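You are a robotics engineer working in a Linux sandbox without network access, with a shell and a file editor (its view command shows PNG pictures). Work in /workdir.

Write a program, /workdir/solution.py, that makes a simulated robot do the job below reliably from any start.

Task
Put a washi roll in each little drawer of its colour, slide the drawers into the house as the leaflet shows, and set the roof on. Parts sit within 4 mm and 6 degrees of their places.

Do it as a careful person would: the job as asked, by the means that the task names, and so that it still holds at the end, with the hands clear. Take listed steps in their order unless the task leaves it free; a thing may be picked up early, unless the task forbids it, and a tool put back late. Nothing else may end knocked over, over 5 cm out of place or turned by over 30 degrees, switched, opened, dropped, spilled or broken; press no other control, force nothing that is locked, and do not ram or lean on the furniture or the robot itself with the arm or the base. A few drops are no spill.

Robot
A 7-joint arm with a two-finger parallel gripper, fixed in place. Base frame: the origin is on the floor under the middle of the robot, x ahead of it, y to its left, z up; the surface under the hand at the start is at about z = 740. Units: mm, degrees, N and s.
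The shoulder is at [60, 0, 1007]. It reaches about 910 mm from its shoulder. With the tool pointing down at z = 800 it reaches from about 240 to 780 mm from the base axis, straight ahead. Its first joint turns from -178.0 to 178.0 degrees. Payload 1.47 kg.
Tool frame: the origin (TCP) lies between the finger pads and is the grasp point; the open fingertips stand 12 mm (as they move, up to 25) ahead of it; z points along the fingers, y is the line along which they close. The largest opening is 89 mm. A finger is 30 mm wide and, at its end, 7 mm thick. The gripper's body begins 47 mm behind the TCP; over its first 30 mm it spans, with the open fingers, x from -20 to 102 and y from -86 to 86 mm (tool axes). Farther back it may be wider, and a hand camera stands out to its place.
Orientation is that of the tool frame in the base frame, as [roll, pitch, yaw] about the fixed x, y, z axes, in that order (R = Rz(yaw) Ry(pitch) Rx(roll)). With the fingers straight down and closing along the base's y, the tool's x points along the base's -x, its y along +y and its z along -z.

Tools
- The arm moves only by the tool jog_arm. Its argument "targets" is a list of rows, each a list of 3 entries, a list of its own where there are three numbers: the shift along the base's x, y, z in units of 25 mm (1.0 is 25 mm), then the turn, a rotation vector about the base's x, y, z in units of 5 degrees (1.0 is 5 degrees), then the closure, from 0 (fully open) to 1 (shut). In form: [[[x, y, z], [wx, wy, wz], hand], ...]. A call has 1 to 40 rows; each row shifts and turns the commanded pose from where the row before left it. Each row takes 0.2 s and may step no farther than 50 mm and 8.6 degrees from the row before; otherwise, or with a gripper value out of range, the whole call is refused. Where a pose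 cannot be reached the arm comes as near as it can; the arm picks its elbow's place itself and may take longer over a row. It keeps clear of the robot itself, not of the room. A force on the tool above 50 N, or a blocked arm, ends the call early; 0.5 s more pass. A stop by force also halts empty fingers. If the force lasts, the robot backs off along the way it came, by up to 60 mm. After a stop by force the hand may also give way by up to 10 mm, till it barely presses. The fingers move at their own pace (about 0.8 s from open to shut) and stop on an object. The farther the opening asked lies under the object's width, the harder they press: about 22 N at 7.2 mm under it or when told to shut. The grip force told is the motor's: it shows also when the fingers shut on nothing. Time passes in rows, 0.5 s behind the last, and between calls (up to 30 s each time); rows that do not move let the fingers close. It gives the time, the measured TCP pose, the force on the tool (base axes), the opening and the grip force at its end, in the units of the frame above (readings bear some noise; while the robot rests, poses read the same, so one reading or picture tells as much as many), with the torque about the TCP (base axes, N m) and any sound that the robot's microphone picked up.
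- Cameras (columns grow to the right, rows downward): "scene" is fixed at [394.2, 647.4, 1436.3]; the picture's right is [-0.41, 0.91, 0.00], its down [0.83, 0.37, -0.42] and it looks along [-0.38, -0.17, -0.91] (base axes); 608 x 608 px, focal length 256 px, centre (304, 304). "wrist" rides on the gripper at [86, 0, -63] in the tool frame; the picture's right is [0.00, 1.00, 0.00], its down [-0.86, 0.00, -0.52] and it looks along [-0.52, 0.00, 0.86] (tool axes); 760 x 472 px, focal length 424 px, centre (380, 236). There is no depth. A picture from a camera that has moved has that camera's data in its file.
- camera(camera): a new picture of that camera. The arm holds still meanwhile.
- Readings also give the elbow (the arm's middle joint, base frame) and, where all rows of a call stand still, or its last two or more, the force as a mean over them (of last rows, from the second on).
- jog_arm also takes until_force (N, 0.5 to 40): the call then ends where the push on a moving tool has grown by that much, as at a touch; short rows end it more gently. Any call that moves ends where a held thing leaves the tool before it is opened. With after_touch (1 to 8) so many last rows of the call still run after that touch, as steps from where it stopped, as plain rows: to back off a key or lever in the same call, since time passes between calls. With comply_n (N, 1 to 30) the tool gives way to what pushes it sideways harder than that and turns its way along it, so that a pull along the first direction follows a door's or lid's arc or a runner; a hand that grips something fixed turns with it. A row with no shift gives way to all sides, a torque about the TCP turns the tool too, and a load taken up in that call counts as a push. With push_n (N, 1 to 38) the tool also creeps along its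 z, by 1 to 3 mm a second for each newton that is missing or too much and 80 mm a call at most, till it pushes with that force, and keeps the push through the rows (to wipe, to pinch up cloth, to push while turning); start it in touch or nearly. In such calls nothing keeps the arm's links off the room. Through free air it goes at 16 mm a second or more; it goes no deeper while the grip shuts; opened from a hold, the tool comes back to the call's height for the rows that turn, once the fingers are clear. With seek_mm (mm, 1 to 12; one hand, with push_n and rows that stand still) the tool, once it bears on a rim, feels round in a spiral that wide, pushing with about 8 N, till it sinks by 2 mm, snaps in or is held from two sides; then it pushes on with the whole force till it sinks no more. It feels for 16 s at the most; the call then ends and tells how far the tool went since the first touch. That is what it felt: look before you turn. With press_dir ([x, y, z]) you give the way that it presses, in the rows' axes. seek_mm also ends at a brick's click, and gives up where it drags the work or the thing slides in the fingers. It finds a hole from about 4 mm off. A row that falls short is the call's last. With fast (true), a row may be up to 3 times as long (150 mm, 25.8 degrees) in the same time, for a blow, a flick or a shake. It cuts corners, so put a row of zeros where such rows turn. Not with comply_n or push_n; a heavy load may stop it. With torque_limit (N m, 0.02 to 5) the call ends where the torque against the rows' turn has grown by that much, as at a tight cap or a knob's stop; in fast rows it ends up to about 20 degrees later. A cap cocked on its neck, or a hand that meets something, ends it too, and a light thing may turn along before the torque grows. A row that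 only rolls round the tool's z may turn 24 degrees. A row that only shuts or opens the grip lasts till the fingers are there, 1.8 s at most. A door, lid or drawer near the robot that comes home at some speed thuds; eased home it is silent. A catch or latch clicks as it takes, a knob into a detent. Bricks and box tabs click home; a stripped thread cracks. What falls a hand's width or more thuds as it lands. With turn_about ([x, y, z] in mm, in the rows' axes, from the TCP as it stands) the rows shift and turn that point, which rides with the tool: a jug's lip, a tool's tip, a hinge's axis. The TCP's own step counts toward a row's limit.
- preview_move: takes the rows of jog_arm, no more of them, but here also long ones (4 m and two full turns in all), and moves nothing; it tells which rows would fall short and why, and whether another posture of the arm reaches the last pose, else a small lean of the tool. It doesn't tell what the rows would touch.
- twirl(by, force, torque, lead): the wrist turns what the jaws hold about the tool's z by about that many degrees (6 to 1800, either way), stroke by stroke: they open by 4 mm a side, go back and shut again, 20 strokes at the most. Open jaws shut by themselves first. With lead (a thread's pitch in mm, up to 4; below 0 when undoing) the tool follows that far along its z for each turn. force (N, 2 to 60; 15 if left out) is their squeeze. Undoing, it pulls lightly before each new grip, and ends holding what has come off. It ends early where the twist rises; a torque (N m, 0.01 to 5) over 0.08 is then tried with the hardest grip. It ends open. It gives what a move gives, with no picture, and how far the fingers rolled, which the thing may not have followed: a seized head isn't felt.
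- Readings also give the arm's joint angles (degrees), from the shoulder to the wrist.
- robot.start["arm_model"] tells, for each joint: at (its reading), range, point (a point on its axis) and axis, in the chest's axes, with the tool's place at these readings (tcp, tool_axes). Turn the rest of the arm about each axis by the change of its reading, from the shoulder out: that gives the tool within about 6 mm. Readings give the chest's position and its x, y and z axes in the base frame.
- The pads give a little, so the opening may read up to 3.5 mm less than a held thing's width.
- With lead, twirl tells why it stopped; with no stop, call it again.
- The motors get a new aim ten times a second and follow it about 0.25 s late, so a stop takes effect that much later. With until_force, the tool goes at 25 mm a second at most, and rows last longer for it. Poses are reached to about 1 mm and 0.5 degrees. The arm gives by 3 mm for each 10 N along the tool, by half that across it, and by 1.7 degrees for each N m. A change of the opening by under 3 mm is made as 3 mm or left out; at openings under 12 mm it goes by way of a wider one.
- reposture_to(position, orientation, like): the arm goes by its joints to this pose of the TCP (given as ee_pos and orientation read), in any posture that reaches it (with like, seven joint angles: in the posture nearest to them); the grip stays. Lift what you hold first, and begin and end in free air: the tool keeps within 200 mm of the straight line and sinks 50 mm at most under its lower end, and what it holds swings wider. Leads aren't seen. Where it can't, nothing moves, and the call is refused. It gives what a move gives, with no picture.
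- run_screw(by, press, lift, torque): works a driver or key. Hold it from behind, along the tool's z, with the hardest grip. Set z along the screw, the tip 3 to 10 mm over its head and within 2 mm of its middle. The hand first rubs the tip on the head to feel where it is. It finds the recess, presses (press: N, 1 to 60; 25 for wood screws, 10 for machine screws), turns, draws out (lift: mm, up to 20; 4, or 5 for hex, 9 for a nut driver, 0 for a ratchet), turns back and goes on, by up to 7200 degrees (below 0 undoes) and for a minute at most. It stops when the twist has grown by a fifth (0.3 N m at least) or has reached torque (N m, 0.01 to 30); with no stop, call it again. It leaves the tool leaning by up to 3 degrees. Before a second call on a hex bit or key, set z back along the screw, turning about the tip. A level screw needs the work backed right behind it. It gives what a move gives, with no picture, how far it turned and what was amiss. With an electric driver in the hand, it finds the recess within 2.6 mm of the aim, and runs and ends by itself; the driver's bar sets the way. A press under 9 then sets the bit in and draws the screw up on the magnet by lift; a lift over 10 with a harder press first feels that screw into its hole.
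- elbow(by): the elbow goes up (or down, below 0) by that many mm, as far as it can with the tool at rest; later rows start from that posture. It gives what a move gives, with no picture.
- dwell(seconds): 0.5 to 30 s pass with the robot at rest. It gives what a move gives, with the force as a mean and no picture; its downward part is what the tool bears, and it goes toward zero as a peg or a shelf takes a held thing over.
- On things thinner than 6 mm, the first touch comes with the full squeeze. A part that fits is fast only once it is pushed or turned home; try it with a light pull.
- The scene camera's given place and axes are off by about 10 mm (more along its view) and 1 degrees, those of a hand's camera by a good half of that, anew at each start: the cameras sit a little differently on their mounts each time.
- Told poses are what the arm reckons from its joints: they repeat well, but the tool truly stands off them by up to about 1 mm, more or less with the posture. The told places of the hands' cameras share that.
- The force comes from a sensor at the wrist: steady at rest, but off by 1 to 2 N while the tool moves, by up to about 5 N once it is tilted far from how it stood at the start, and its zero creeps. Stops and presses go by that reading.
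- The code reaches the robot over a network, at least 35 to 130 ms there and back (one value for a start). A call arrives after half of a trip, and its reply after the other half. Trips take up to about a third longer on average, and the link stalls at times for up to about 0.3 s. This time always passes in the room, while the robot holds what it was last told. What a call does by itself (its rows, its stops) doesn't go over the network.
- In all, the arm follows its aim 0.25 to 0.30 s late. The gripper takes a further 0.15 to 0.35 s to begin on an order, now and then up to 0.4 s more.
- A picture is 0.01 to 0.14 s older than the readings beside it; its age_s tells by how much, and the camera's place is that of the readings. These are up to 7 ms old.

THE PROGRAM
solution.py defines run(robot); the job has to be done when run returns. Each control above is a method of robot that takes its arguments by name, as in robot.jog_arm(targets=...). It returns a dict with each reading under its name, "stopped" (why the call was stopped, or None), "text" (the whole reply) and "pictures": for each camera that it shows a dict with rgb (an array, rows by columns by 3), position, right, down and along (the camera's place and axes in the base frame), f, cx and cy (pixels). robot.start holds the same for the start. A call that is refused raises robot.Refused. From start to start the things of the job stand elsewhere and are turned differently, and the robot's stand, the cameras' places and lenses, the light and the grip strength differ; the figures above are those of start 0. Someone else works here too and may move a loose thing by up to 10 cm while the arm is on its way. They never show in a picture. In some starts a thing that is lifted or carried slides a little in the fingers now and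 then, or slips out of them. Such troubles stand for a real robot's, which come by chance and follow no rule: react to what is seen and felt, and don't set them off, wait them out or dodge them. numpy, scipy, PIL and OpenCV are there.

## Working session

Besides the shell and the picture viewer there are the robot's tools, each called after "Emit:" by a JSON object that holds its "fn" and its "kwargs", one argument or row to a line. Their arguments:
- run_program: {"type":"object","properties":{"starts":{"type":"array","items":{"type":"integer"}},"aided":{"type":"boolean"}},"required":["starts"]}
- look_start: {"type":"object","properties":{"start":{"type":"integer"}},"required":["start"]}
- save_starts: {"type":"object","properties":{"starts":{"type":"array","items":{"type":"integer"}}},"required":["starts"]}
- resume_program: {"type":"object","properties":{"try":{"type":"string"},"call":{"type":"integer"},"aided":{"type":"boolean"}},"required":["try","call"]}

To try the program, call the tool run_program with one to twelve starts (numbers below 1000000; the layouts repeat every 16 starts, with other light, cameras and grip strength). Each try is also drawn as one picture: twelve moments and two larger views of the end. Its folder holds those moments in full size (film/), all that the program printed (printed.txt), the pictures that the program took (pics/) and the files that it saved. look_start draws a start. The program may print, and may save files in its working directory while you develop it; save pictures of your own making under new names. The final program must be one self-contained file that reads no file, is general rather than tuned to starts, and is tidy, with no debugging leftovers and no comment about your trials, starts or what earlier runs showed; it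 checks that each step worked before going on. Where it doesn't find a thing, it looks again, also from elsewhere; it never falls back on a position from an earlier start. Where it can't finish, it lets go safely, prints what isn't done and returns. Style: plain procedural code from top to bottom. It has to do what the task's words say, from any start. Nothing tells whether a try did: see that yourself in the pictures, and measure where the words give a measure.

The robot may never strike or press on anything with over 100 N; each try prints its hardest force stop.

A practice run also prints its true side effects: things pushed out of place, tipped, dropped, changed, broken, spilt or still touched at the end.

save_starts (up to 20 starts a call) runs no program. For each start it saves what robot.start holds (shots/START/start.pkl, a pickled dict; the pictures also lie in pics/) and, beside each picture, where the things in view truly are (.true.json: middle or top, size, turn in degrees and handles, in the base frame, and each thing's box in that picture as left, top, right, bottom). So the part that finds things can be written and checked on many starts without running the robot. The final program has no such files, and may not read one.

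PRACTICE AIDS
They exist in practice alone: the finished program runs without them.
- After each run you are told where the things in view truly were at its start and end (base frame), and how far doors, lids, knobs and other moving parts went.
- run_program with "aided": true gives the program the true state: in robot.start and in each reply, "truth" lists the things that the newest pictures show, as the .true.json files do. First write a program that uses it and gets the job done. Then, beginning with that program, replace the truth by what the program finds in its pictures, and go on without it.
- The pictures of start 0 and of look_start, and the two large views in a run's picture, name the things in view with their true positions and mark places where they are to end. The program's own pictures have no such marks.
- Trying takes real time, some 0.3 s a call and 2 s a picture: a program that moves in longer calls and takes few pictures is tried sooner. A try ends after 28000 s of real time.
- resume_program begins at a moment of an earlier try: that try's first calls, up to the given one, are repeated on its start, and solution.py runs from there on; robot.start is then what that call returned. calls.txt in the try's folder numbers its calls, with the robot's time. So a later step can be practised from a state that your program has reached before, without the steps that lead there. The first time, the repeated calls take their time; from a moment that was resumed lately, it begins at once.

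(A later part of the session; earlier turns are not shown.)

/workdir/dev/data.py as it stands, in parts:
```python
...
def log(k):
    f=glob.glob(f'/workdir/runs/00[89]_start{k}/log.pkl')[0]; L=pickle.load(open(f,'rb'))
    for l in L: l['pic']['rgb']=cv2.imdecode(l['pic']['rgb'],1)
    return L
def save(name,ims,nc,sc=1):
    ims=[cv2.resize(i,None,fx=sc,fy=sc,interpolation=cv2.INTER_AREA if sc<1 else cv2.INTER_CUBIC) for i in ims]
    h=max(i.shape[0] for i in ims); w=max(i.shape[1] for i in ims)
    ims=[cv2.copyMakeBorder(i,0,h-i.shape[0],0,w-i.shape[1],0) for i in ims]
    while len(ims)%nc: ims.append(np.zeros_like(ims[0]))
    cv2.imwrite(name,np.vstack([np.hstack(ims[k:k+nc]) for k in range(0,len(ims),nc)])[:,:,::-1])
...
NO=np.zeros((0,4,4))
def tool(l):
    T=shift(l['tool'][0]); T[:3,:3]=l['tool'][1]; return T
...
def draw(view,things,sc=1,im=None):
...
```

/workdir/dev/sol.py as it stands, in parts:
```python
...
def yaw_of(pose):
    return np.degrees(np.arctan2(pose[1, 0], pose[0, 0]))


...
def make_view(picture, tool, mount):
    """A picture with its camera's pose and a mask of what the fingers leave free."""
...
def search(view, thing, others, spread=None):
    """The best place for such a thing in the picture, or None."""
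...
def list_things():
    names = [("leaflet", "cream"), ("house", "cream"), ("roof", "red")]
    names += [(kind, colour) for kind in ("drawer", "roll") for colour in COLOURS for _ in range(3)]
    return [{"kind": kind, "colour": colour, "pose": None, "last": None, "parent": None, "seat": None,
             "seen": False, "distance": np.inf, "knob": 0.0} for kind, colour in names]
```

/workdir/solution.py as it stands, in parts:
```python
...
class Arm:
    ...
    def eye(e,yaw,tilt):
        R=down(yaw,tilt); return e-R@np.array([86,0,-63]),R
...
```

View /workdir/dev/t.png

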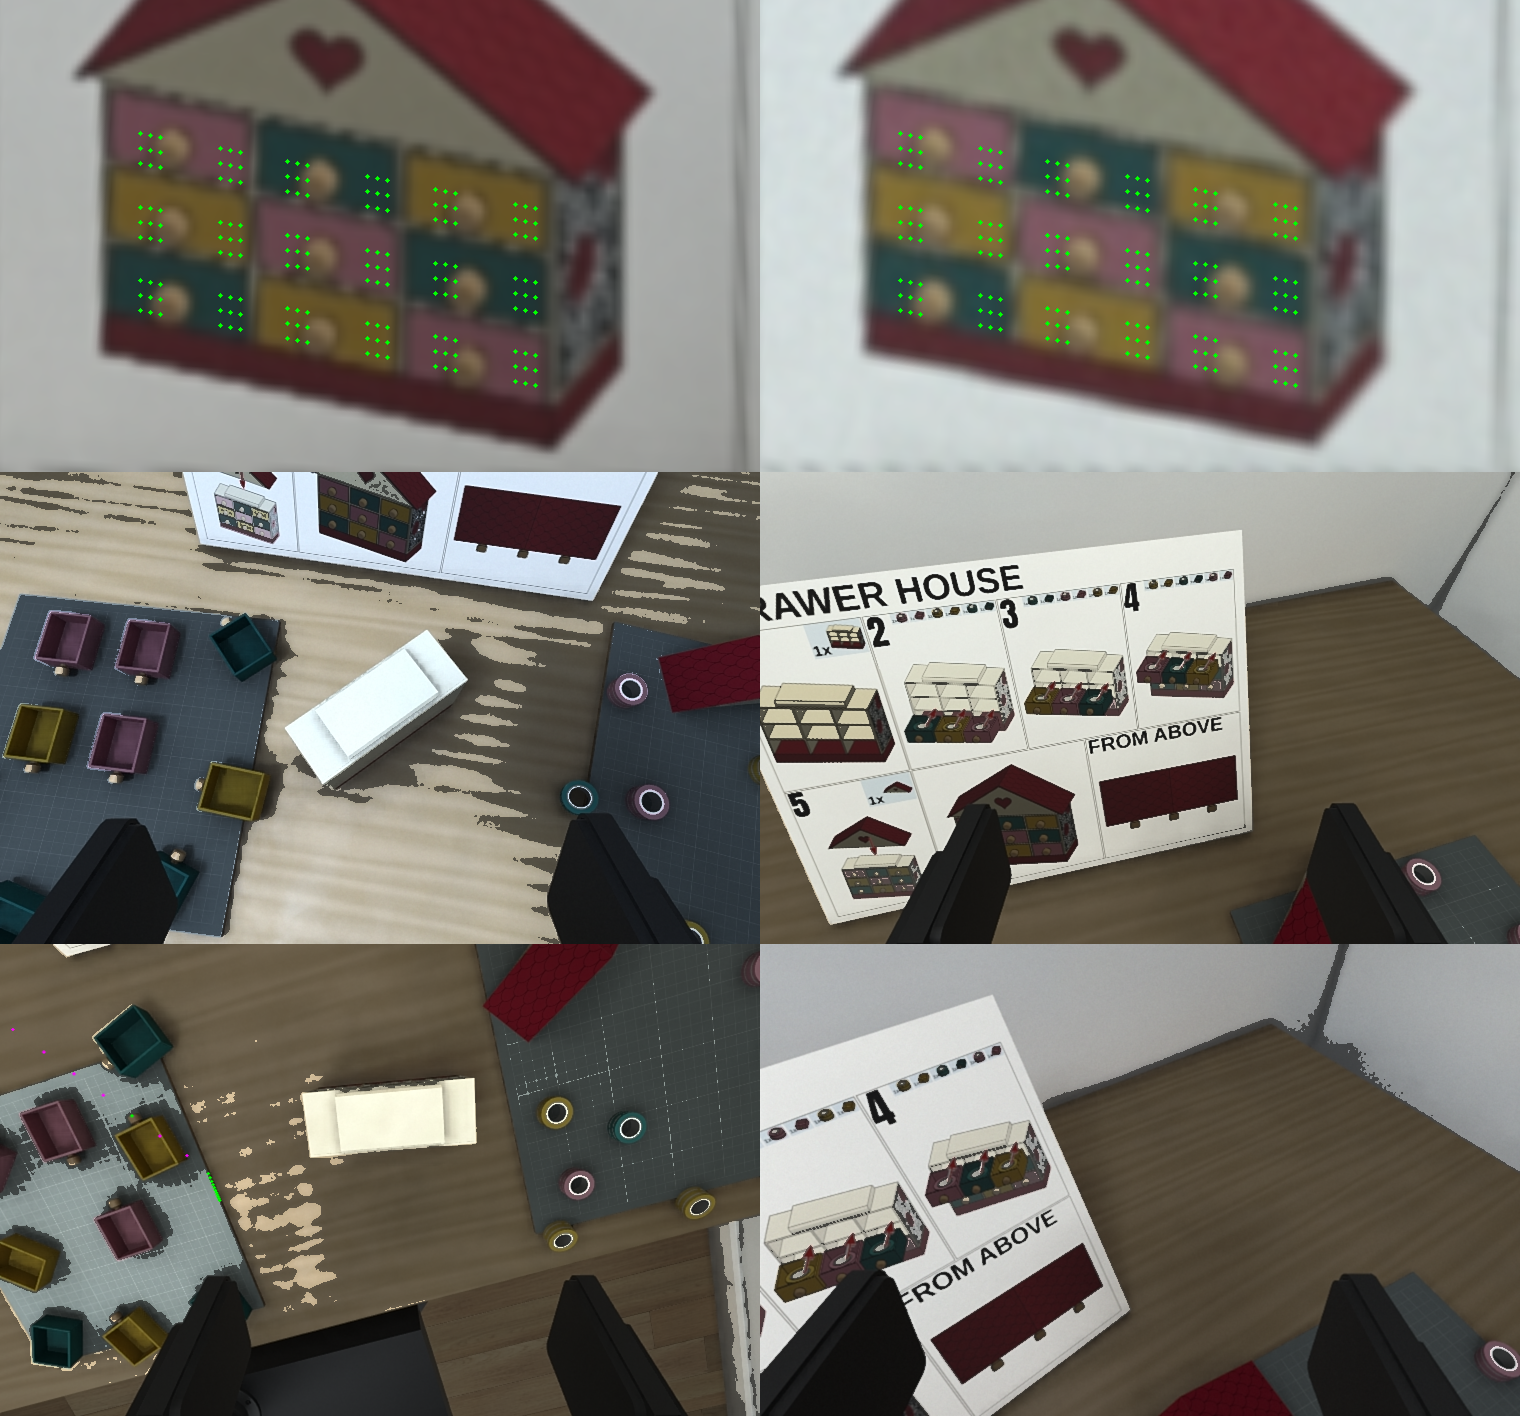

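```bash
cd /workdir/dev; cat > t5.py <<'EOF'
from data import *
from sol import *
import sol
ims=[]
bf=sol.best_fit
def spy(view,thing,others,spread=None):
    f=bf(view,thing,others,spread); print('  cand',np.round(thing['pose'][:3,3]),round(yaw_of(thing['pose'])),'->',np.round(f['pose'][:3,3]),round(yaw_of(f['pose'])),round(f['support'],2),round(f['shown'],2)); C.append(f); return f
sol.best_fit=spy
for k,i,n in ((31,3,1),(31,4,1),(30,2,0),(21,2,0)):
    l=log(k)[i]; v=make_view(l['pic'],tool(l),np.eye(4)); C=[]; print(k,i)
    f=search(v,list_things()[n],NO,(15,15,15,1.5,1.5,5) if n else None); ims.append(draw(v,C[:1]))
save('t.png',ims,2)
EOF
python t5.py
```

```text
31 3
  cand [433. 490. 740.] 0 -> [432. 487. 753.] -1 0.56 1.0
  cand [275. 821. 740.] 135 -> [278. 825. 731.] 136 0.31 0.71
  cand [713. 509. 740.] 21 -> [722. 513. 734.] 23 0.36 0.76
31 4
  cand [166. 484. 740.] 138 -> [168. 480. 745.] 136 0.27 1.0
30 2
  cand [162. 673. 740.] -5 -> [166. 674. 741.] -4 0.56 0.74
  cand [199. 780. 740.] -10 -> [205. 778. 740.] -8 0.1 0.98
  cand [-41. 913. 740.] -6 -> [-38. 911. 740.] -7 0.23 0.41
21 2
  cand [ 812. -199.  740.] -85 -> [ 805. -201.  740.] -84 0.59 0.43
  cand [ 914. -209.  740.] -88 -> [ 912. -214.  740.] -87 0.35 0.42
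```

View /workdir/dev/t.png

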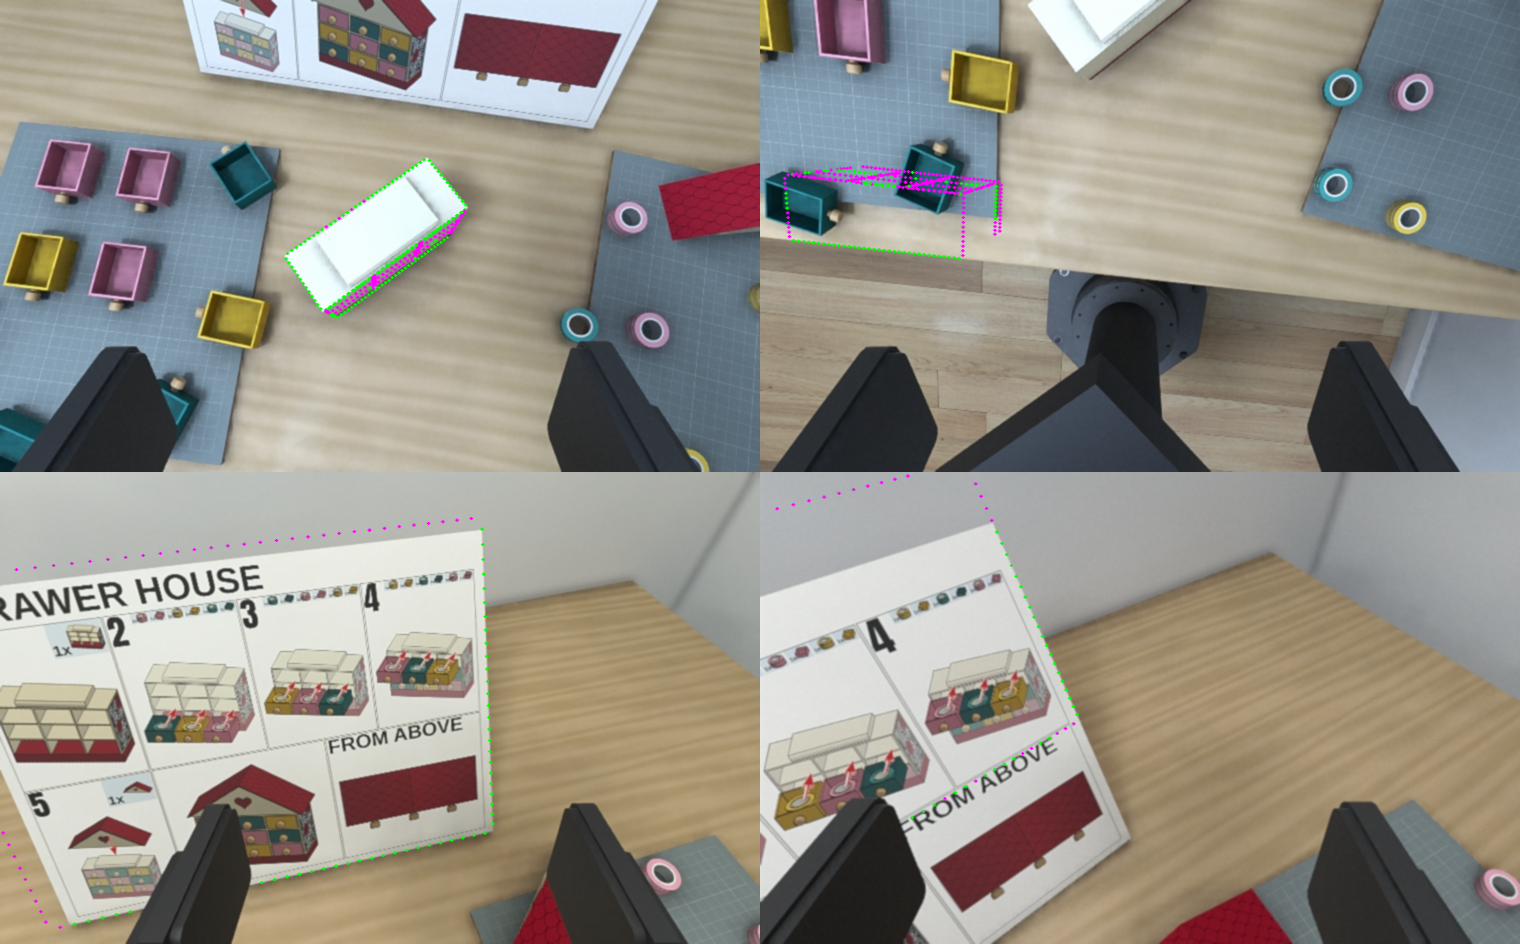

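```bash
cd /workdir && ls && ls dev && cat dev/p1_geo.py
```

```text
dev
pics
runs
shots
solution.py
start0
base.py
build.sh
data.py
he1.pkl
he9.pkl
lay.py
m1.py
m2.py
m3.py
m4.py
m5.py
m_scene0.png
m_scene1.png
m_scene2.png
m_scene3.png
m_wrist0.png
m_wrist1.png
meas.py
mont.py
mounts.pkl
o_002_wrist.png
o_004_wrist.png
o_006_wrist.png
o_009_wrist.png
o_011_wrist.png
o_013_wrist.png
o_014_wrist.png
o_016_wrist.png
o_018_wrist.png
o_020_wrist.png
o_024_wrist.png
o_026_wrist.png
o_029_wrist.png
o_031_wrist.png
o_034_wrist.png
p1_geo.py
p2_fit.py
p3_find.py
sol.py
t.png
t1.py
t2.png
t2.py
t3.py
t4.py
t5.py
t6.py
t7.py
tile.py
x1.pkl
"""Put a washi roll into each drawer, slide the drawers into the house, set the roof on.

Everything is found with the wrist camera, by fitting edge models of the parts to its pictures.
Poses are 4 x 4 matrices in the base frame (mm, degrees). A part's origin is the middle of its
foot, and its front faces its own -y.
"""
import itertools

import cv2
import numpy as np
from numpy.linalg import inv, norm
from scipy.spatial.transform import Rotation

TABLE = 740.0
SHOULDER = np.array([60.0, 0.0, 1007.0])
COLOURS = ("teal", "yellow", "pink")
X, Y, Z = np.eye(3)


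# ---------------------------------------------------------------- poses

def shift(x, y=None, z=None):
    pose = np.eye(4)
    pose[:3, 3] = x if y is None else (x, y, z)
    return pose


def turn(vector):
    pose = np.eye(4)
    pose[:3, :3] = Rotation.from_rotvec(vector, degrees=True).as_matrix()
    return pose


def turn_of(pose):
    return Rotation.from_matrix(pose[:3, :3]).as_rotvec(degrees=True)


def at(pose, points):
    return np.asarray(points) @ pose[:3, :3].T + pose[:3, 3]


def wrap(angle):
    return (angle + 180) % 360 - 180


def yaw_of(pose):
    return np.degrees(np.arctan2(pose[1, 0], pose[0, 0]))


def lean_of(pose):
    return np.degrees(np.arccos(np.clip(pose[2, 2], -1, 1)))


def bearing(point):
    return np.degrees(np.arctan2(point[1] - SHOULDER[1], point[0] - SHOULDER[0]))


def radius(point):
    return norm(point[:2] - SHOULDER[:2])


def polar(r, angle, z):
    a = np.radians(angle)
    return np.array([SHOULDER[0] + r * np.cos(a), SHOULDER[1] + r * np.sin(a), z])


def pointing_down(yaw, pitch=0.0):
    """Tool turn with the camera's side towards yaw and the fingers swung that way by pitch."""
    return turn(yaw * Z) @ turn(180 * X) @ turn(pitch * Y)


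# ---------------------------------------------------------------- models of the parts

BRIGHT = np.array([0.33, 0.33, 0.33])
NONE = np.zeros(3)
TINT = {"teal": np.array([-1.0, 0.5, 0.5]), "yellow": np.array([0.4, 0.6, -1.0]),
        "pink": np.array([0.6, -1.0, 0.4]), "red": np.array([1.0, -0.7, -0.3]),
        "cream": np.array([-0.4, 0.3, 0.6])}
CELL_PITCH = (45.2, 25.2)
CELL_FLOOR = 14.0
HOUSE_FACE = -26.2
HOUSE_TOP = 89.6
SHEET = shift(0, 0, 7) @ turn(60 * X)


def edge(a, b, face, other, outline, inner, step):
    """Rows of: point, direction into its face, the normals of that face and of the one beyond,
    and the colour change expected towards the face at an outline and within the part."""
    a, b = np.array(a, float), np.array(b, float)
    count = max(1, round(norm(b - a) / step))
    inward = np.cross(face, b - a) / norm(b - a)
    margin = 0.25 if count > 1 else 0
    return [[a + (b - a) * (k + 0.5 + margin) / (count + 2 * margin), inward, face, other, outline, inner]
            for k in range(count)]


def marking(corners, face, change, step):
    """The border of a patch on a face; the corners run anticlockwise round it."""
    return [row for a, b in zip(corners, np.roll(corners, -1, 0))
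            for row in edge(a, b, face, face, NONE, change, step)]


def prism(corners, height, top, side, step, rim=BRIGHT):
    """The edges of an upright convex prism."""
    rows, up = [], height * Z
    sides = np.roll(corners, -1, 0) - corners
    out = np.cross(sides, Z) / norm(sides, axis=1, keepdims=True)
    for i, (a, b) in enumerate(zip(corners, corners + sides)):
        rows += edge(a + up, b + up, Z, out[i], top, rim, step)
        rows += edge(b + up, a + up, out[i], Z, side, NONE, step)
        rows += edge(a, b, out[i], -Z, side, NONE, step)
        rows += edge(a + up, a, out[i], out[i - 1], side, NONE, step)
        rows += edge(b, b + up, out[i], out[(i + 1) % len(out)], side, NONE, step)
    return rows


def oblong(x, y, z):
    return np.array([[-x, -y, z], [x, -y, z], [x, y, z], [-x, y, z]], float)


def circle(r, z):
    a = np.arange(32) * np.pi / 16
    return np.column_stack([np.cos(a), np.sin(a), 0 * a]) * r / np.cos(np.pi / 32) + z * Z


def drawer_edges(colour):
    tint = TINT[colour]
    return prism(oblong(21, 25, 0), 22, tint, tint, 3) + marking(oblong(19, 23, 22), Z, -BRIGHT, 3)


def roll_edges(colour):
    tint = TINT[colour]
    return (prism(circle(15, 0), 15, tint, tint, 3) + marking(circle(10.5, 15), Z, BRIGHT - tint, 3)
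            + marking(circle(8.8, 15), Z, -BRIGHT, 3))


def house_edges():
    rows = prism(oblong(68.8, 26.2, CELL_FLOOR), HOUSE_TOP - CELL_FLOOR, TINT["cream"], NONE, 4)
    for a, b in zip(oblong(68.8, 26.2, 0), np.roll(oblong(68.8, 26.2, 0), -1, 0)):
        out = np.cross(b - a, Z) / norm(b - a)
        rows += edge(a, b, out, -Z, TINT["red"], NONE, 4)
        if out[1] > -0.5:
            rows += edge(b + CELL_FLOOR * Z, a + CELL_FLOOR * Z, out, out, NONE, TINT["red"], 4)
    for row, column in itertools.product(range(3), range(3)):
        cell = shift((column - 1) * CELL_PITCH[0], HOUSE_FACE, CELL_FLOOR + row * CELL_PITCH[1] + 11.6)
        corners = at(cell @ turn(90 * X), oblong(21.6, 11.6, 0))
        for a, b in zip(corners[1:], np.roll(corners, -1, 0)[1:]):
            rows += edge(a, b, -Y, -Y, NONE, -BRIGHT, 5)
    return rows


def roof_edges():
    rows = []
    for end in (np.eye(4), turn(180 * Z)):
        eave, far_eave, far_ridge, ridge = at(end, [[76.8, -28.6, 0], [76.8, 28.6, 0], [0, 28.6, 51.5], [0, -28.6, 51.5]])
        slope, back_slope, gable = at(end, [[0.557, 0, 0.83], [-0.557, 0, 0.83], -Y])
        for a, b, other, inner in ((eave, far_eave, -Z, NONE), (far_eave, far_ridge, -gable, TINT["red"]),
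                                   (far_ridge, ridge, back_slope, NONE), (ridge, eave, gable, TINT["red"])):
            rows += edge(a, b, slope, other, TINT["red"], inner, 4)
    return rows


def leaflet_edges():
    corners, face = at(SHEET @ shift(0, 148.5, 0), oblong(210, 148.5, 0)), SHEET[:3, 2]
    return [row for a, b in zip(corners, np.roll(corners, -1, 0))
            for row in edge(a, b, face, -face, TINT["cream"], NONE, 12)]


def box(x0, x1, y0, y1, z0, z1):
    """A box as the matrix that maps the cube from -1 to 1 onto it."""
    low, high = np.array([x0, y0, z0]), np.array([x1, y1, z1])
    return shift((low + high) / 2) @ np.diag([*((high - low) / 2), 1])


EDGES = {("house", "cream"): house_edges(), ("roof", "red"): roof_edges(), ("leaflet", "cream"): leaflet_edges(),
         **{("drawer", c): drawer_edges(c) for c in COLOURS}, **{("roll", c): roll_edges(c) for c in COLOURS}}
EDGES = {name: np.array(rows) for name, rows in EDGES.items()}
BOXES = {"drawer": np.array([box(-21, 21, -25, 25, 0, 22), box(-5.5, 5.5, -36, -25, 5.5, 16.5)]),
         "roll": np.array([turn(a * Z) @ box(-14.5, 14.5, -4, 4, 0, 15) for a in (0, 45, 90, 135)]),
         "house": np.array([box(-68.8, 68.8, -26.2, 26.2, 0, HOUSE_TOP), box(-44, 44, -23.5, 23.5, HOUSE_TOP, 97.7)]),
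         "roof": np.array([turn(a * Z) @ shift(0, 0, 51.5) @ turn(33.85 * Y) @ box(0, 92, -28.6, 28.6, -4, -0.5)
                           for a in (0, 180)] + [box(-36, 36, -28.6, 28.6, 0, 26)]),
         "leaflet": np.array([SHEET @ box(-210, 210, 0, 297, -6, 0), box(-210, 210, 0, 195, 0, 4)])}
NO_BOXES = np.zeros((0, 4, 4))
MIDDLE = {"drawer": 11 * Z, "roll": 7.5 * Z, "house": 50 * Z, "roof": 22 * Z, "leaflet": at(SHEET, 148 * Y)}


def middle(thing):
    return at(thing["pose"], MIDDLE[thing["kind"]])


def boxes_of(thing, pose=None):
    return (thing["pose"] if pose is None else pose) @ BOXES[thing["kind"]]
```

```bash
cd /workdir && cat dev/p2_fit.py dev/p3_find.py
```

```text
# ---------------------------------------------------------------- fitting models to pictures

def make_view(picture, tool, mount):
    """A picture with its camera's pose and a mask of what the fingers leave free."""
    rgb = cv2.GaussianBlur(picture["rgb"].astype(np.float32), (0, 0), 0.7)
    told = shift(picture["position"])
    axes = np.column_stack([picture["right"], picture["down"], picture["along"]])
    told[:3, :3] = Rotation.from_matrix(axes).as_matrix()
    smooth = cv2.blur(rgb, (5, 5))
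    dark = (smooth.max(2) < 85) & (np.ptp(smooth, axis=2) < 6 + 0.22 * smooth.max(2))
    dark[:int(0.58 * len(dark))] = False
    dark = cv2.morphologyEx(dark.astype(np.uint8), cv2.MORPH_OPEN, np.ones((7, 7)))
    patches = cv2.connectedComponents(dark)[1]
    fingers = np.isin(patches, np.setdiff1d(patches[-1], [0])).astype(np.uint8)
    free = 1 - cv2.dilate(fingers, np.ones((13, 13)))
    free[:3], free[-3:], free[:, :3], free[:, -3:] = 0, 0, 0, 0
    return {"rgb": rgb, "log": np.log(rgb + 12), "free": free, "told": told, "pose": told @ mount, "tool": tool,
            "f": picture["f"], "centre": np.array([picture["cx"], picture["cy"]]) - 0.5}


def pixels(view, points):
    """Where points of the base frame lie in the picture."""
    q = at(inv(view["pose"]), points)
    return np.where(q[..., 2:] > 20, view["centre"] + view["f"] * q[..., :2] / np.maximum(q[..., 2:], 20), -99.0)


def sample(image, uv):
    """The image's values at the pixels uv (any shape), zero outside it."""
    flat = np.zeros(((uv[..., 0].size // 512 + 1) * 512, 2), np.float32)
    flat[:uv[..., 0].size] = uv.reshape(-1, 2)
    values = cv2.remap(image, flat.reshape(-1, 512, 2), None, cv2.INTER_LINEAR)
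    return values.reshape(len(flat), -1)[:uv[..., 0].size].reshape(uv.shape[:-1] + image.shape[2:])


def in_sight(view, points, boxes):
    """Which points show in the picture, hidden neither by the fingers nor by these boxes."""
    shown = sample(view["free"], pixels(view, points)) > 0
    if not shown.any():
        return shown
    for unit in inv(boxes):
        start = at(unit, points)
        ray = at(unit, view["pose"][:3, 3]) - start + 1e-9
        size = 1 - 0.2 * norm(unit[:3, :3], axis=1)
        enter, leave = np.sort([(-size - start) / ray, (size - start) / ray], axis=0)
        shown &= leave.min(1) < np.maximum(enter.max(1), 0)
    return shown


def facing_edges(view, thing):
    """The thing's edge points on faces that the camera sees, and the colour change due at each."""
    rows = EDGES[thing["kind"], thing["colour"]]
    to_eye = at(inv(thing["pose"]), view["pose"][:3, 3]) - rows[:, 0]
    to_eye /= norm(to_eye, axis=1, keepdims=True)
    change = np.where(((to_eye * rows[:, 3]).sum(1) < 0)[:, None], rows[:, 4], rows[:, 5])
    keep = ((to_eye * rows[:, 2]).sum(1) > 0.05) & change.any(1)
    return rows[keep], change[keep]


def match_edges(view, thing, others, reach):
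    """Pairs the thing's visible edge points with the picture's edges within reach (pixels).
    Gives the points, their normals in the picture, how far off the edge is, and which have one."""
    pose = thing["pose"]
    rows, change = facing_edges(view, thing)
    keep = in_sight(view, at(pose, rows[:, 0]), np.concatenate([boxes_of(thing), others]))
    rows, change = rows[keep], change[keep]
    points = at(pose, rows[:, 0])
    uv = pixels(view, points)
    along = pixels(view, at(pose, rows[:, 0] + np.cross(rows[:, 1], rows[:, 2]))) - uv
    along /= norm(along, axis=1, keepdims=True) + 1e-9
    across = along[:, ::-1] * (1, -1)
    steps = np.arange(-reach - 1, reach + 1.1, 0.5)
    lines = uv[:, None] + steps[:, None] * across[:, None]
    profile = np.mean([sample(view["rgb"], lines + k * along[:, None]) for k in (-1, 0, 1)], axis=0)
    slope = norm(profile[:, 2:] - profile[:, :-2], axis=2)
    key = (np.log(profile + 12) * change[:, None]).sum(2)
    key, steps = (key[:, 2:] - key[:, :-2])[:, 1:-1], steps[2:-2]
    before, here, after = slope[:, :-2], slope[:, 1:-1], slope[:, 2:]
    peak = (here > before) & (here >= after) & (here > 4) & (key > 0.015)
    merit = np.where(peak, np.sqrt(np.abs(key)) * np.exp(-(steps / reach) ** 2), 0)
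    best = np.arange(len(points)), merit.argmax(1)
    bend = np.minimum(before[best] - 2 * here[best] + after[best], -1e-6)
    return points, across, steps[best[1]] + 0.25 * (before[best] - after[best]) / bend, merit.any(1)


def pixel_rates(view, points, across):
    """How fast the points move along their normals in the picture as they move in the base frame."""
    q = at(inv(view["pose"]), points)
    rates = np.column_stack([across, -(across * q[:, :2]).sum(1) / q[:, 2]]) * view["f"] / q[:, 2:]
    return rates @ view["pose"][:3, :3].T


def pose_rates(frame, points, rates):
    """The same for a shift and a turn of the points about this frame, in its axes."""
    rates = rates @ frame[:3, :3]
    return np.column_stack([rates, np.radians(np.cross(at(inv(frame), points), rates))])


def robust_step(rates, offsets, blur, strayed, spread, reach):
    """A least-squares step that discounts stray edges and is held by what is known beforehand."""
    step, stiffness = np.zeros(len(spread)), 1 / np.square(spread)
    for _ in range(4):
        weight = 1 / (1 + ((offsets - rates @ step) / (0.25 * reach)) ** 2) / (0.4 * blur) ** 2
        step = np.linalg.solve(rates.T * weight @ rates + np.diag(stiffness),
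                               rates.T @ (weight * offsets) - stiffness * strayed)
    return step


def support(view, thing, others):
    """The share of the thing's visible edge points that lie on the picture's edges, and the share
    of its edge points that are visible."""
    offsets, found = match_edges(view, thing, others, 2)[2:]
    return (np.sum(found / (1 + (offsets / 0.9) ** 4)) / max(len(found), 1),
            len(found) / max(len(facing_edges(view, thing)[0]), 1))


def fit(view, thing, others, spread, reaches=(7, 5, 3, 2, 1.5)):
    """The thing, moved till its edges lie on the picture's; spread tells how far each of its six
    coordinates may be off."""
    centre = shift(MIDDLE[thing["kind"]])
    fitted, strayed = dict(thing), np.zeros(6)
    for reach in reaches:
        points, across, offsets, found = match_edges(view, fitted, others, reach)
        rates = pose_rates(fitted["pose"] @ centre, points, pixel_rates(view, points, across))
        step = robust_step(rates[found], offsets[found], reach, strayed, spread, reach)
        fitted["pose"] = fitted["pose"] @ centre @ shift(step[:3]) @ turn(step[3:]) @ inv(centre)
        strayed += step
    fitted["support"], fitted["shown"] = support(view, fitted, others)
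    return fitted


def fit_mount(views, houses, mount):
    """The camera's offset from its told place that makes all views agree on one house.
    Each view may also be off a little by itself, as the arm is in each posture; the largest such
    slip is given too. houses holds the house as fitted in each view alone."""
    house = dict(houses[-1], pose=shift(*middle(houses[-1])[:2], TABLE) @ turn(yaw_of(houses[-1]["pose"]) * Z))
    slips = np.array([middle(house) - at(view["told"] @ mount @ inv(view["pose"]), middle(seen))
                      for view, seen in zip(views, houses)])
    spread = np.r_[30, 30, 1.5, 0.05, 0.05, 10, 10, 10, 10, 1.5, 1.5, 1.5, np.full(slips.size, 0.15)]
    strayed = np.r_[np.zeros(6), mount[:3, 3], turn_of(mount), slips.ravel()]
    for reach in (6, 5, 4, 3, 2, 1.5, 1.5):
        all_rates, all_offsets = [], []
        for view, own in zip(views, np.eye(len(views))):
            view = dict(view, pose=shift(own @ slips) @ view["told"] @ mount)
            points, across, offsets, found = match_edges(view, house, NO_BOXES, reach)
            rates = pixel_rates(view, points, across)
            all_rates.append(np.hstack([pose_rates(house["pose"], points, rates),
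                                        -pose_rates(view["pose"], points, rates), -np.kron(own, rates)])[found])
            all_offsets.append(offsets[found])
        step = robust_step(np.vstack(all_rates), np.concatenate(all_offsets), 1.5, strayed, spread, reach)
        house["pose"] = house["pose"] @ shift(step[:3]) @ turn(step[3:6])
        mount = mount @ shift(step[6:9]) @ turn(step[9:12])
        slips += step[12:].reshape(-1, 3)
        strayed += step
    agreed = [support(dict(view, pose=shift(slip) @ view["told"] @ mount), house, NO_BOXES)[0]
              for view, slip in zip(views, slips)]
    return mount, house["pose"], agreed, norm(slips, axis=1).max()


# ---------------------------------------------------------------- finding the parts

SEARCH = {"roll": (3, [0]), "drawer": (4, range(0, 180, 12)), "roof": (6, range(0, 180, 8)),
          "house": (7, range(0, 180, 9)), "leaflet": (16, range(-130, -49, 5))}
SPREAD = {"roll": (3, 3, 2, 8, 8, 0.01), "drawer": (3, 3, 2, 4, 4, 5), "roof": (4, 4, 2, 2, 2, 4),
          "house": (4, 4, 0.6, 0.1, 0.1, 3), "leaflet": (10, 10, 3, 0.3, 0.3, 3)}


def coloured(view, colour):
    """A mask of the pixels that have this colour."""
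    red, blue = (view["log"][..., k] - view["log"][..., 1] for k in (0, 2))
    if colour == "teal":
        return red < -0.35
    if colour == "yellow":
        return (blue < -0.45) & (red < 0.5)
    if colour == "pink":
        return (red + blue > 0.2) & (red < 0.7)
    if colour == "red":
        return red > 0.7
    return (blue > -0.2) & (np.abs(red) < 0.12) & (view["rgb"][..., 2] > 140)


def boxes_but(things, *left_out):
    return np.concatenate([NO_BOXES] + [boxes_of(t) for t in things
                                        if t["pose"] is not None and all(t is not other for other in left_out)])


def outline_scores(view, thing, places, yaws, margin):
    """How well the thing's outline stands out when it is set upright at each place and yaw."""
    rows = EDGES[thing["kind"], thing["colour"]]
    rows = rows[rows[:, 4].any(1)][::2]
    outward = rows[:, 2] + rows[:, 3] - 0.5 * rows[:, 1]
    outward *= margin / norm(outward, axis=1, keepdims=True)
    scores = []
    for yaw in yaws:
        spin = turn(yaw * Z)
        points, face, beyond, out = (at(spin, v) for v in (rows[:, 0], rows[:, 2], rows[:, 3], outward))
        eye = view["pose"][:3, 3] - places
        outline = (eye @ face.T > (points * face).sum(1)) & (eye @ beyond.T < (points * beyond).sum(1))
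        which, row = np.nonzero(outline)
        inside, outside = (pixels(view, places[which] + points[row] + k * out[row]) for k in (-1, 1))
        shown = sample(view["free"], inside) * sample(view["free"], outside)
        contrast = ((sample(view["log"], inside) - sample(view["log"], outside)) * rows[row, 4]).sum(1)
        scores.append(np.bincount(which, shown * np.clip(contrast / 0.22 - 0.15, 0, 1), len(places))
                      / np.bincount(which, shown + 0.25, len(places)).clip(1))
    return np.array(scores)


def places_to_try(view, thing, others, step):
    """Places on the table where the picture has the thing's colour and no known thing hides it."""
    eye, level = view["pose"][:3, 3], TABLE + (0 if thing["kind"] in ("house", "leaflet") else 5)
    span = np.arange(-560, 561, step)
    places = np.array(np.meshgrid(eye[0] + span, eye[1] + span, level)).reshape(3, -1).T
    places = places[np.abs(norm(places[:, :2] - SHOULDER[:2], axis=1) - 550) < 400]
    probes = places + {"roll": 12, "drawer": 15, "roof": 35, "house": 95, "leaflet": 20}[thing["kind"]] * Z
    mask = coloured(view, thing["colour"]).astype(np.float32)
    width, share = {"roll": (25, 0.02), "drawer": (15, 0.3), "leaflet": (41, 0.05)}.get(thing["kind"], (21, 0.8))
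    keep = sample(cv2.blur(mask, (width, width)), pixels(view, probes)) > share
    if thing["kind"] == "roll":
        ring = probes[:, None] + circle(12, 0)[::4]
        keep = sample(mask, pixels(view, ring)).mean(1) > 0.45
    return places[keep][in_sight(view, probes[keep], others)]


def best_fit(view, thing, others, spread=None):
    """A fit from the thing's pose and, where that fits poorly, from leaning poses near it."""
    spread = spread or SPREAD[thing["kind"]]
    best = fit(view, thing, others, spread)
    lean = {"roll": 18, "drawer": 10}.get(thing["kind"])
    if lean and best["support"] < 0.85 and best["shown"] > 0.3:
        top = shift(2 * MIDDLE[thing["kind"]])
        upright = shift(at(best["pose"], top[:3, 3])) @ turn(yaw_of(best["pose"]) * Z)
        for axis in (X, Y, -X, -Y):
            trial = fit(view, dict(thing, pose=upright @ turn(lean * axis) @ inv(top)), others, spread)
            best = trial if trial["support"] > best["support"] + 0.03 else best
    return best


def search(view, thing, others, spread=None):
    """The best place for such a thing in the picture, or None."""
    step, yaws = SEARCH[thing["kind"]]
    yaws = np.array(yaws) + (bearing(view["pose"][:3, 3]) if thing["kind"] == "leaflet" else 0)
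    places = places_to_try(view, thing, others, step)
    if len(places) == 0:
        return None
    scores = outline_scores(view, thing, places, yaws, 0.8 * step)
    for _ in range(3):
        yaw, place = np.unravel_index(scores.argmax(), scores.shape)
        if scores[yaw, place] < 0.3:
            return None
        near = places[place] + np.array(list(itertools.product(range(-3, 4), range(-3, 4), [0]))) * step / 3
        finer = yaws[yaw] + np.ptp(yaws) / len(yaws) * np.linspace(-1, 1, 7)
        k, n = np.unravel_index(outline_scores(view, thing, near, finer, 0.45 * step).argmax(), (7, 49))
        found = best_fit(view, dict(thing, pose=shift(near[n]) @ turn(finer[k] * Z)), others, spread)
        if found["support"] > 0.65 and found["shown"] > 0.5:
            return found
        scores[:, norm(places - places[place], axis=1) < 5 * step] = 0
    return None


def knob_contrast(view, pose, others):
    """How much a knob stands out at this end of a drawer, or None if its place is hidden."""
    spots = [at(pose, [[x + dx, y, 13] for dx in (-3, -1, 1, 3) for y in (-34, -32, -30)]) for x in (0, -13, 13)]
    if not in_sight(view, spots[0], np.concatenate([pose @ BOXES["drawer"][:1], others])).all():
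        return None
    knob, left, right = (sample(view["rgb"], pixels(view, points)) for points in spots)
    wooden = np.mean((knob[:, 0] > 1.08 * knob[:, 1]) & (knob[:, 1] > 1.1 * knob[:, 2]) & (knob[:, 1] < 2 * knob[:, 2]))
    return wooden * min(norm(knob - side.mean(0), axis=1).mean() for side in (left, right))


def face_knob_forward(view, drawer, others):
    """Weighs up which end has the knob, and turns the drawer's pose round if it is the other."""
    weight = (150 / norm(middle(drawer) - view["pose"][:3, 3])) ** 2
    for sign, end in ((1, np.eye(4)), (-1, turn(180 * Z))):
        contrast = knob_contrast(view, drawer["pose"] @ end, others)
        if contrast is not None:
            drawer["knob"] += sign * weight * (min(contrast, 40) - 14)
    if drawer["knob"] < 0:
        drawer["pose"], drawer["knob"] = drawer["pose"] @ turn(180 * Z), -drawer["knob"]


def still_there(view, thing, others):
    """Whether the thing's colour shows where it was last seen."""
    kind = thing["kind"]
    probes = at(thing["pose"], circle({"roll": 12.5}.get(kind, 16), {"house": 95}.get(kind, 2 * MIDDLE[kind][2])))
    probes = probes[in_sight(view, probes, others)]
    return len(probes) < 16 or sample(coloured(view, thing["colour"]).astype(np.float32), pixels(view, probes)).mean() > 0.7


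def follow(things):
    """Moves the things that are held or lie in others along with what bears them."""
    for thing in things:
        if thing["parent"] is not None:
            thing["pose"] = None if thing["parent"]["pose"] is None else thing["parent"]["pose"] @ thing["seat"]


def update_things(view, things):
    """Checks all loose things that the picture should show, and looks for those that are missing."""
    loose = [t for t in things if t["parent"] is None]
    for thing in loose:
        thing["seen"] = False
        if thing["pose"] is None or thing["kind"] == "leaflet":
            continue
        others = boxes_but(things, thing, *[t for t in things if t["parent"] is thing and t["kind"] == "roll"])
        agreed, shown = support(view, thing, others)
        distance = norm(middle(thing) - view["pose"][:3, 3])
        if shown < 0.3 or distance > 600:
            continue
        if agreed > 0.6 and (shown < 0.5 or distance > 1.4 * thing["distance"]):
            thing["seen"] = True
            continue
        fitted = best_fit(view, thing, others)
        if fitted["support"] > 0.62 and fitted["shown"] > 0.3:
            thing.update(pose=fitted["pose"], seen=True, distance=distance)
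        elif not still_there(view, thing, others) or (shown > 0.6 and distance < 250):
            thing.update(last=thing["pose"], pose=None)
    follow(things)
    for name in dict.fromkeys((t["kind"], t["colour"]) for t in loose if t["kind"] != "leaflet"):
        missing = [t for t in loose if t["pose"] is None and (t["kind"], t["colour"]) == name]
        while missing:
            found = search(view, missing[0], boxes_but(things))
            if found is None or any(t["pose"] is not None and norm(middle(t) - middle(found)) < 22 for t in things):
                break
            thing = missing.pop(np.argmin([1e3 if t["last"] is None else norm(t["last"][:3, 3] - middle(found))
                                           for t in missing]))
            if thing["last"] is not None and thing["last"][:3, 1] @ found["pose"][:3, 1] < 0:
                found["pose"] = found["pose"] @ turn(180 * Z)
            thing.update(pose=found["pose"], seen=True, knob=0.0, distance=norm(middle(found) - view["pose"][:3, 3]))
            follow(things)
    for thing in loose:
        if thing["seen"] and thing["kind"] == "drawer":
            face_knob_forward(view, thing, boxes_but(things, thing))
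    follow(things)


def read_pattern(view, leaflet):
    """The drawers' colours in the leaflet's picture of the finished house, by row from the bottom
    and by column from the left, or None if they don't come out as three of each colour."""
    masks = np.dstack([coloured(view, colour) for colour in COLOURS]).astype(np.float32)
    pattern = {}
    for row, column in itertools.product(range(3), range(3)):
        patch = [[-62 + 29.5 * column + dx, 39 + 14.7 * row - 5.6 * column - 0.19 * dx + dy, 0]
                 for dx in (-10, -8, -6, 6, 8, 10) for dy in (-3, 0, 3)]
        shares = sample(masks, pixels(view, at(leaflet["pose"] @ SHEET, patch))).mean(0)
        pattern[row, column] = COLOURS[shares.argmax()] if shares.max() > 0.4 else None
    return pattern if all(list(pattern.values()).count(colour) == 3 for colour in COLOURS) else None


def list_things():
    names = [("leaflet", "cream"), ("house", "cream"), ("roof", "red")]
    names += [(kind, colour) for kind in ("drawer", "roll") for colour in COLOURS for _ in range(3)]
    return [{"kind": kind, "colour": colour, "pose": None, "last": None, "parent": None, "seat": None,
             "seen": False, "distance": np.inf, "knob": 0.0} for kind, colour in names]
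```

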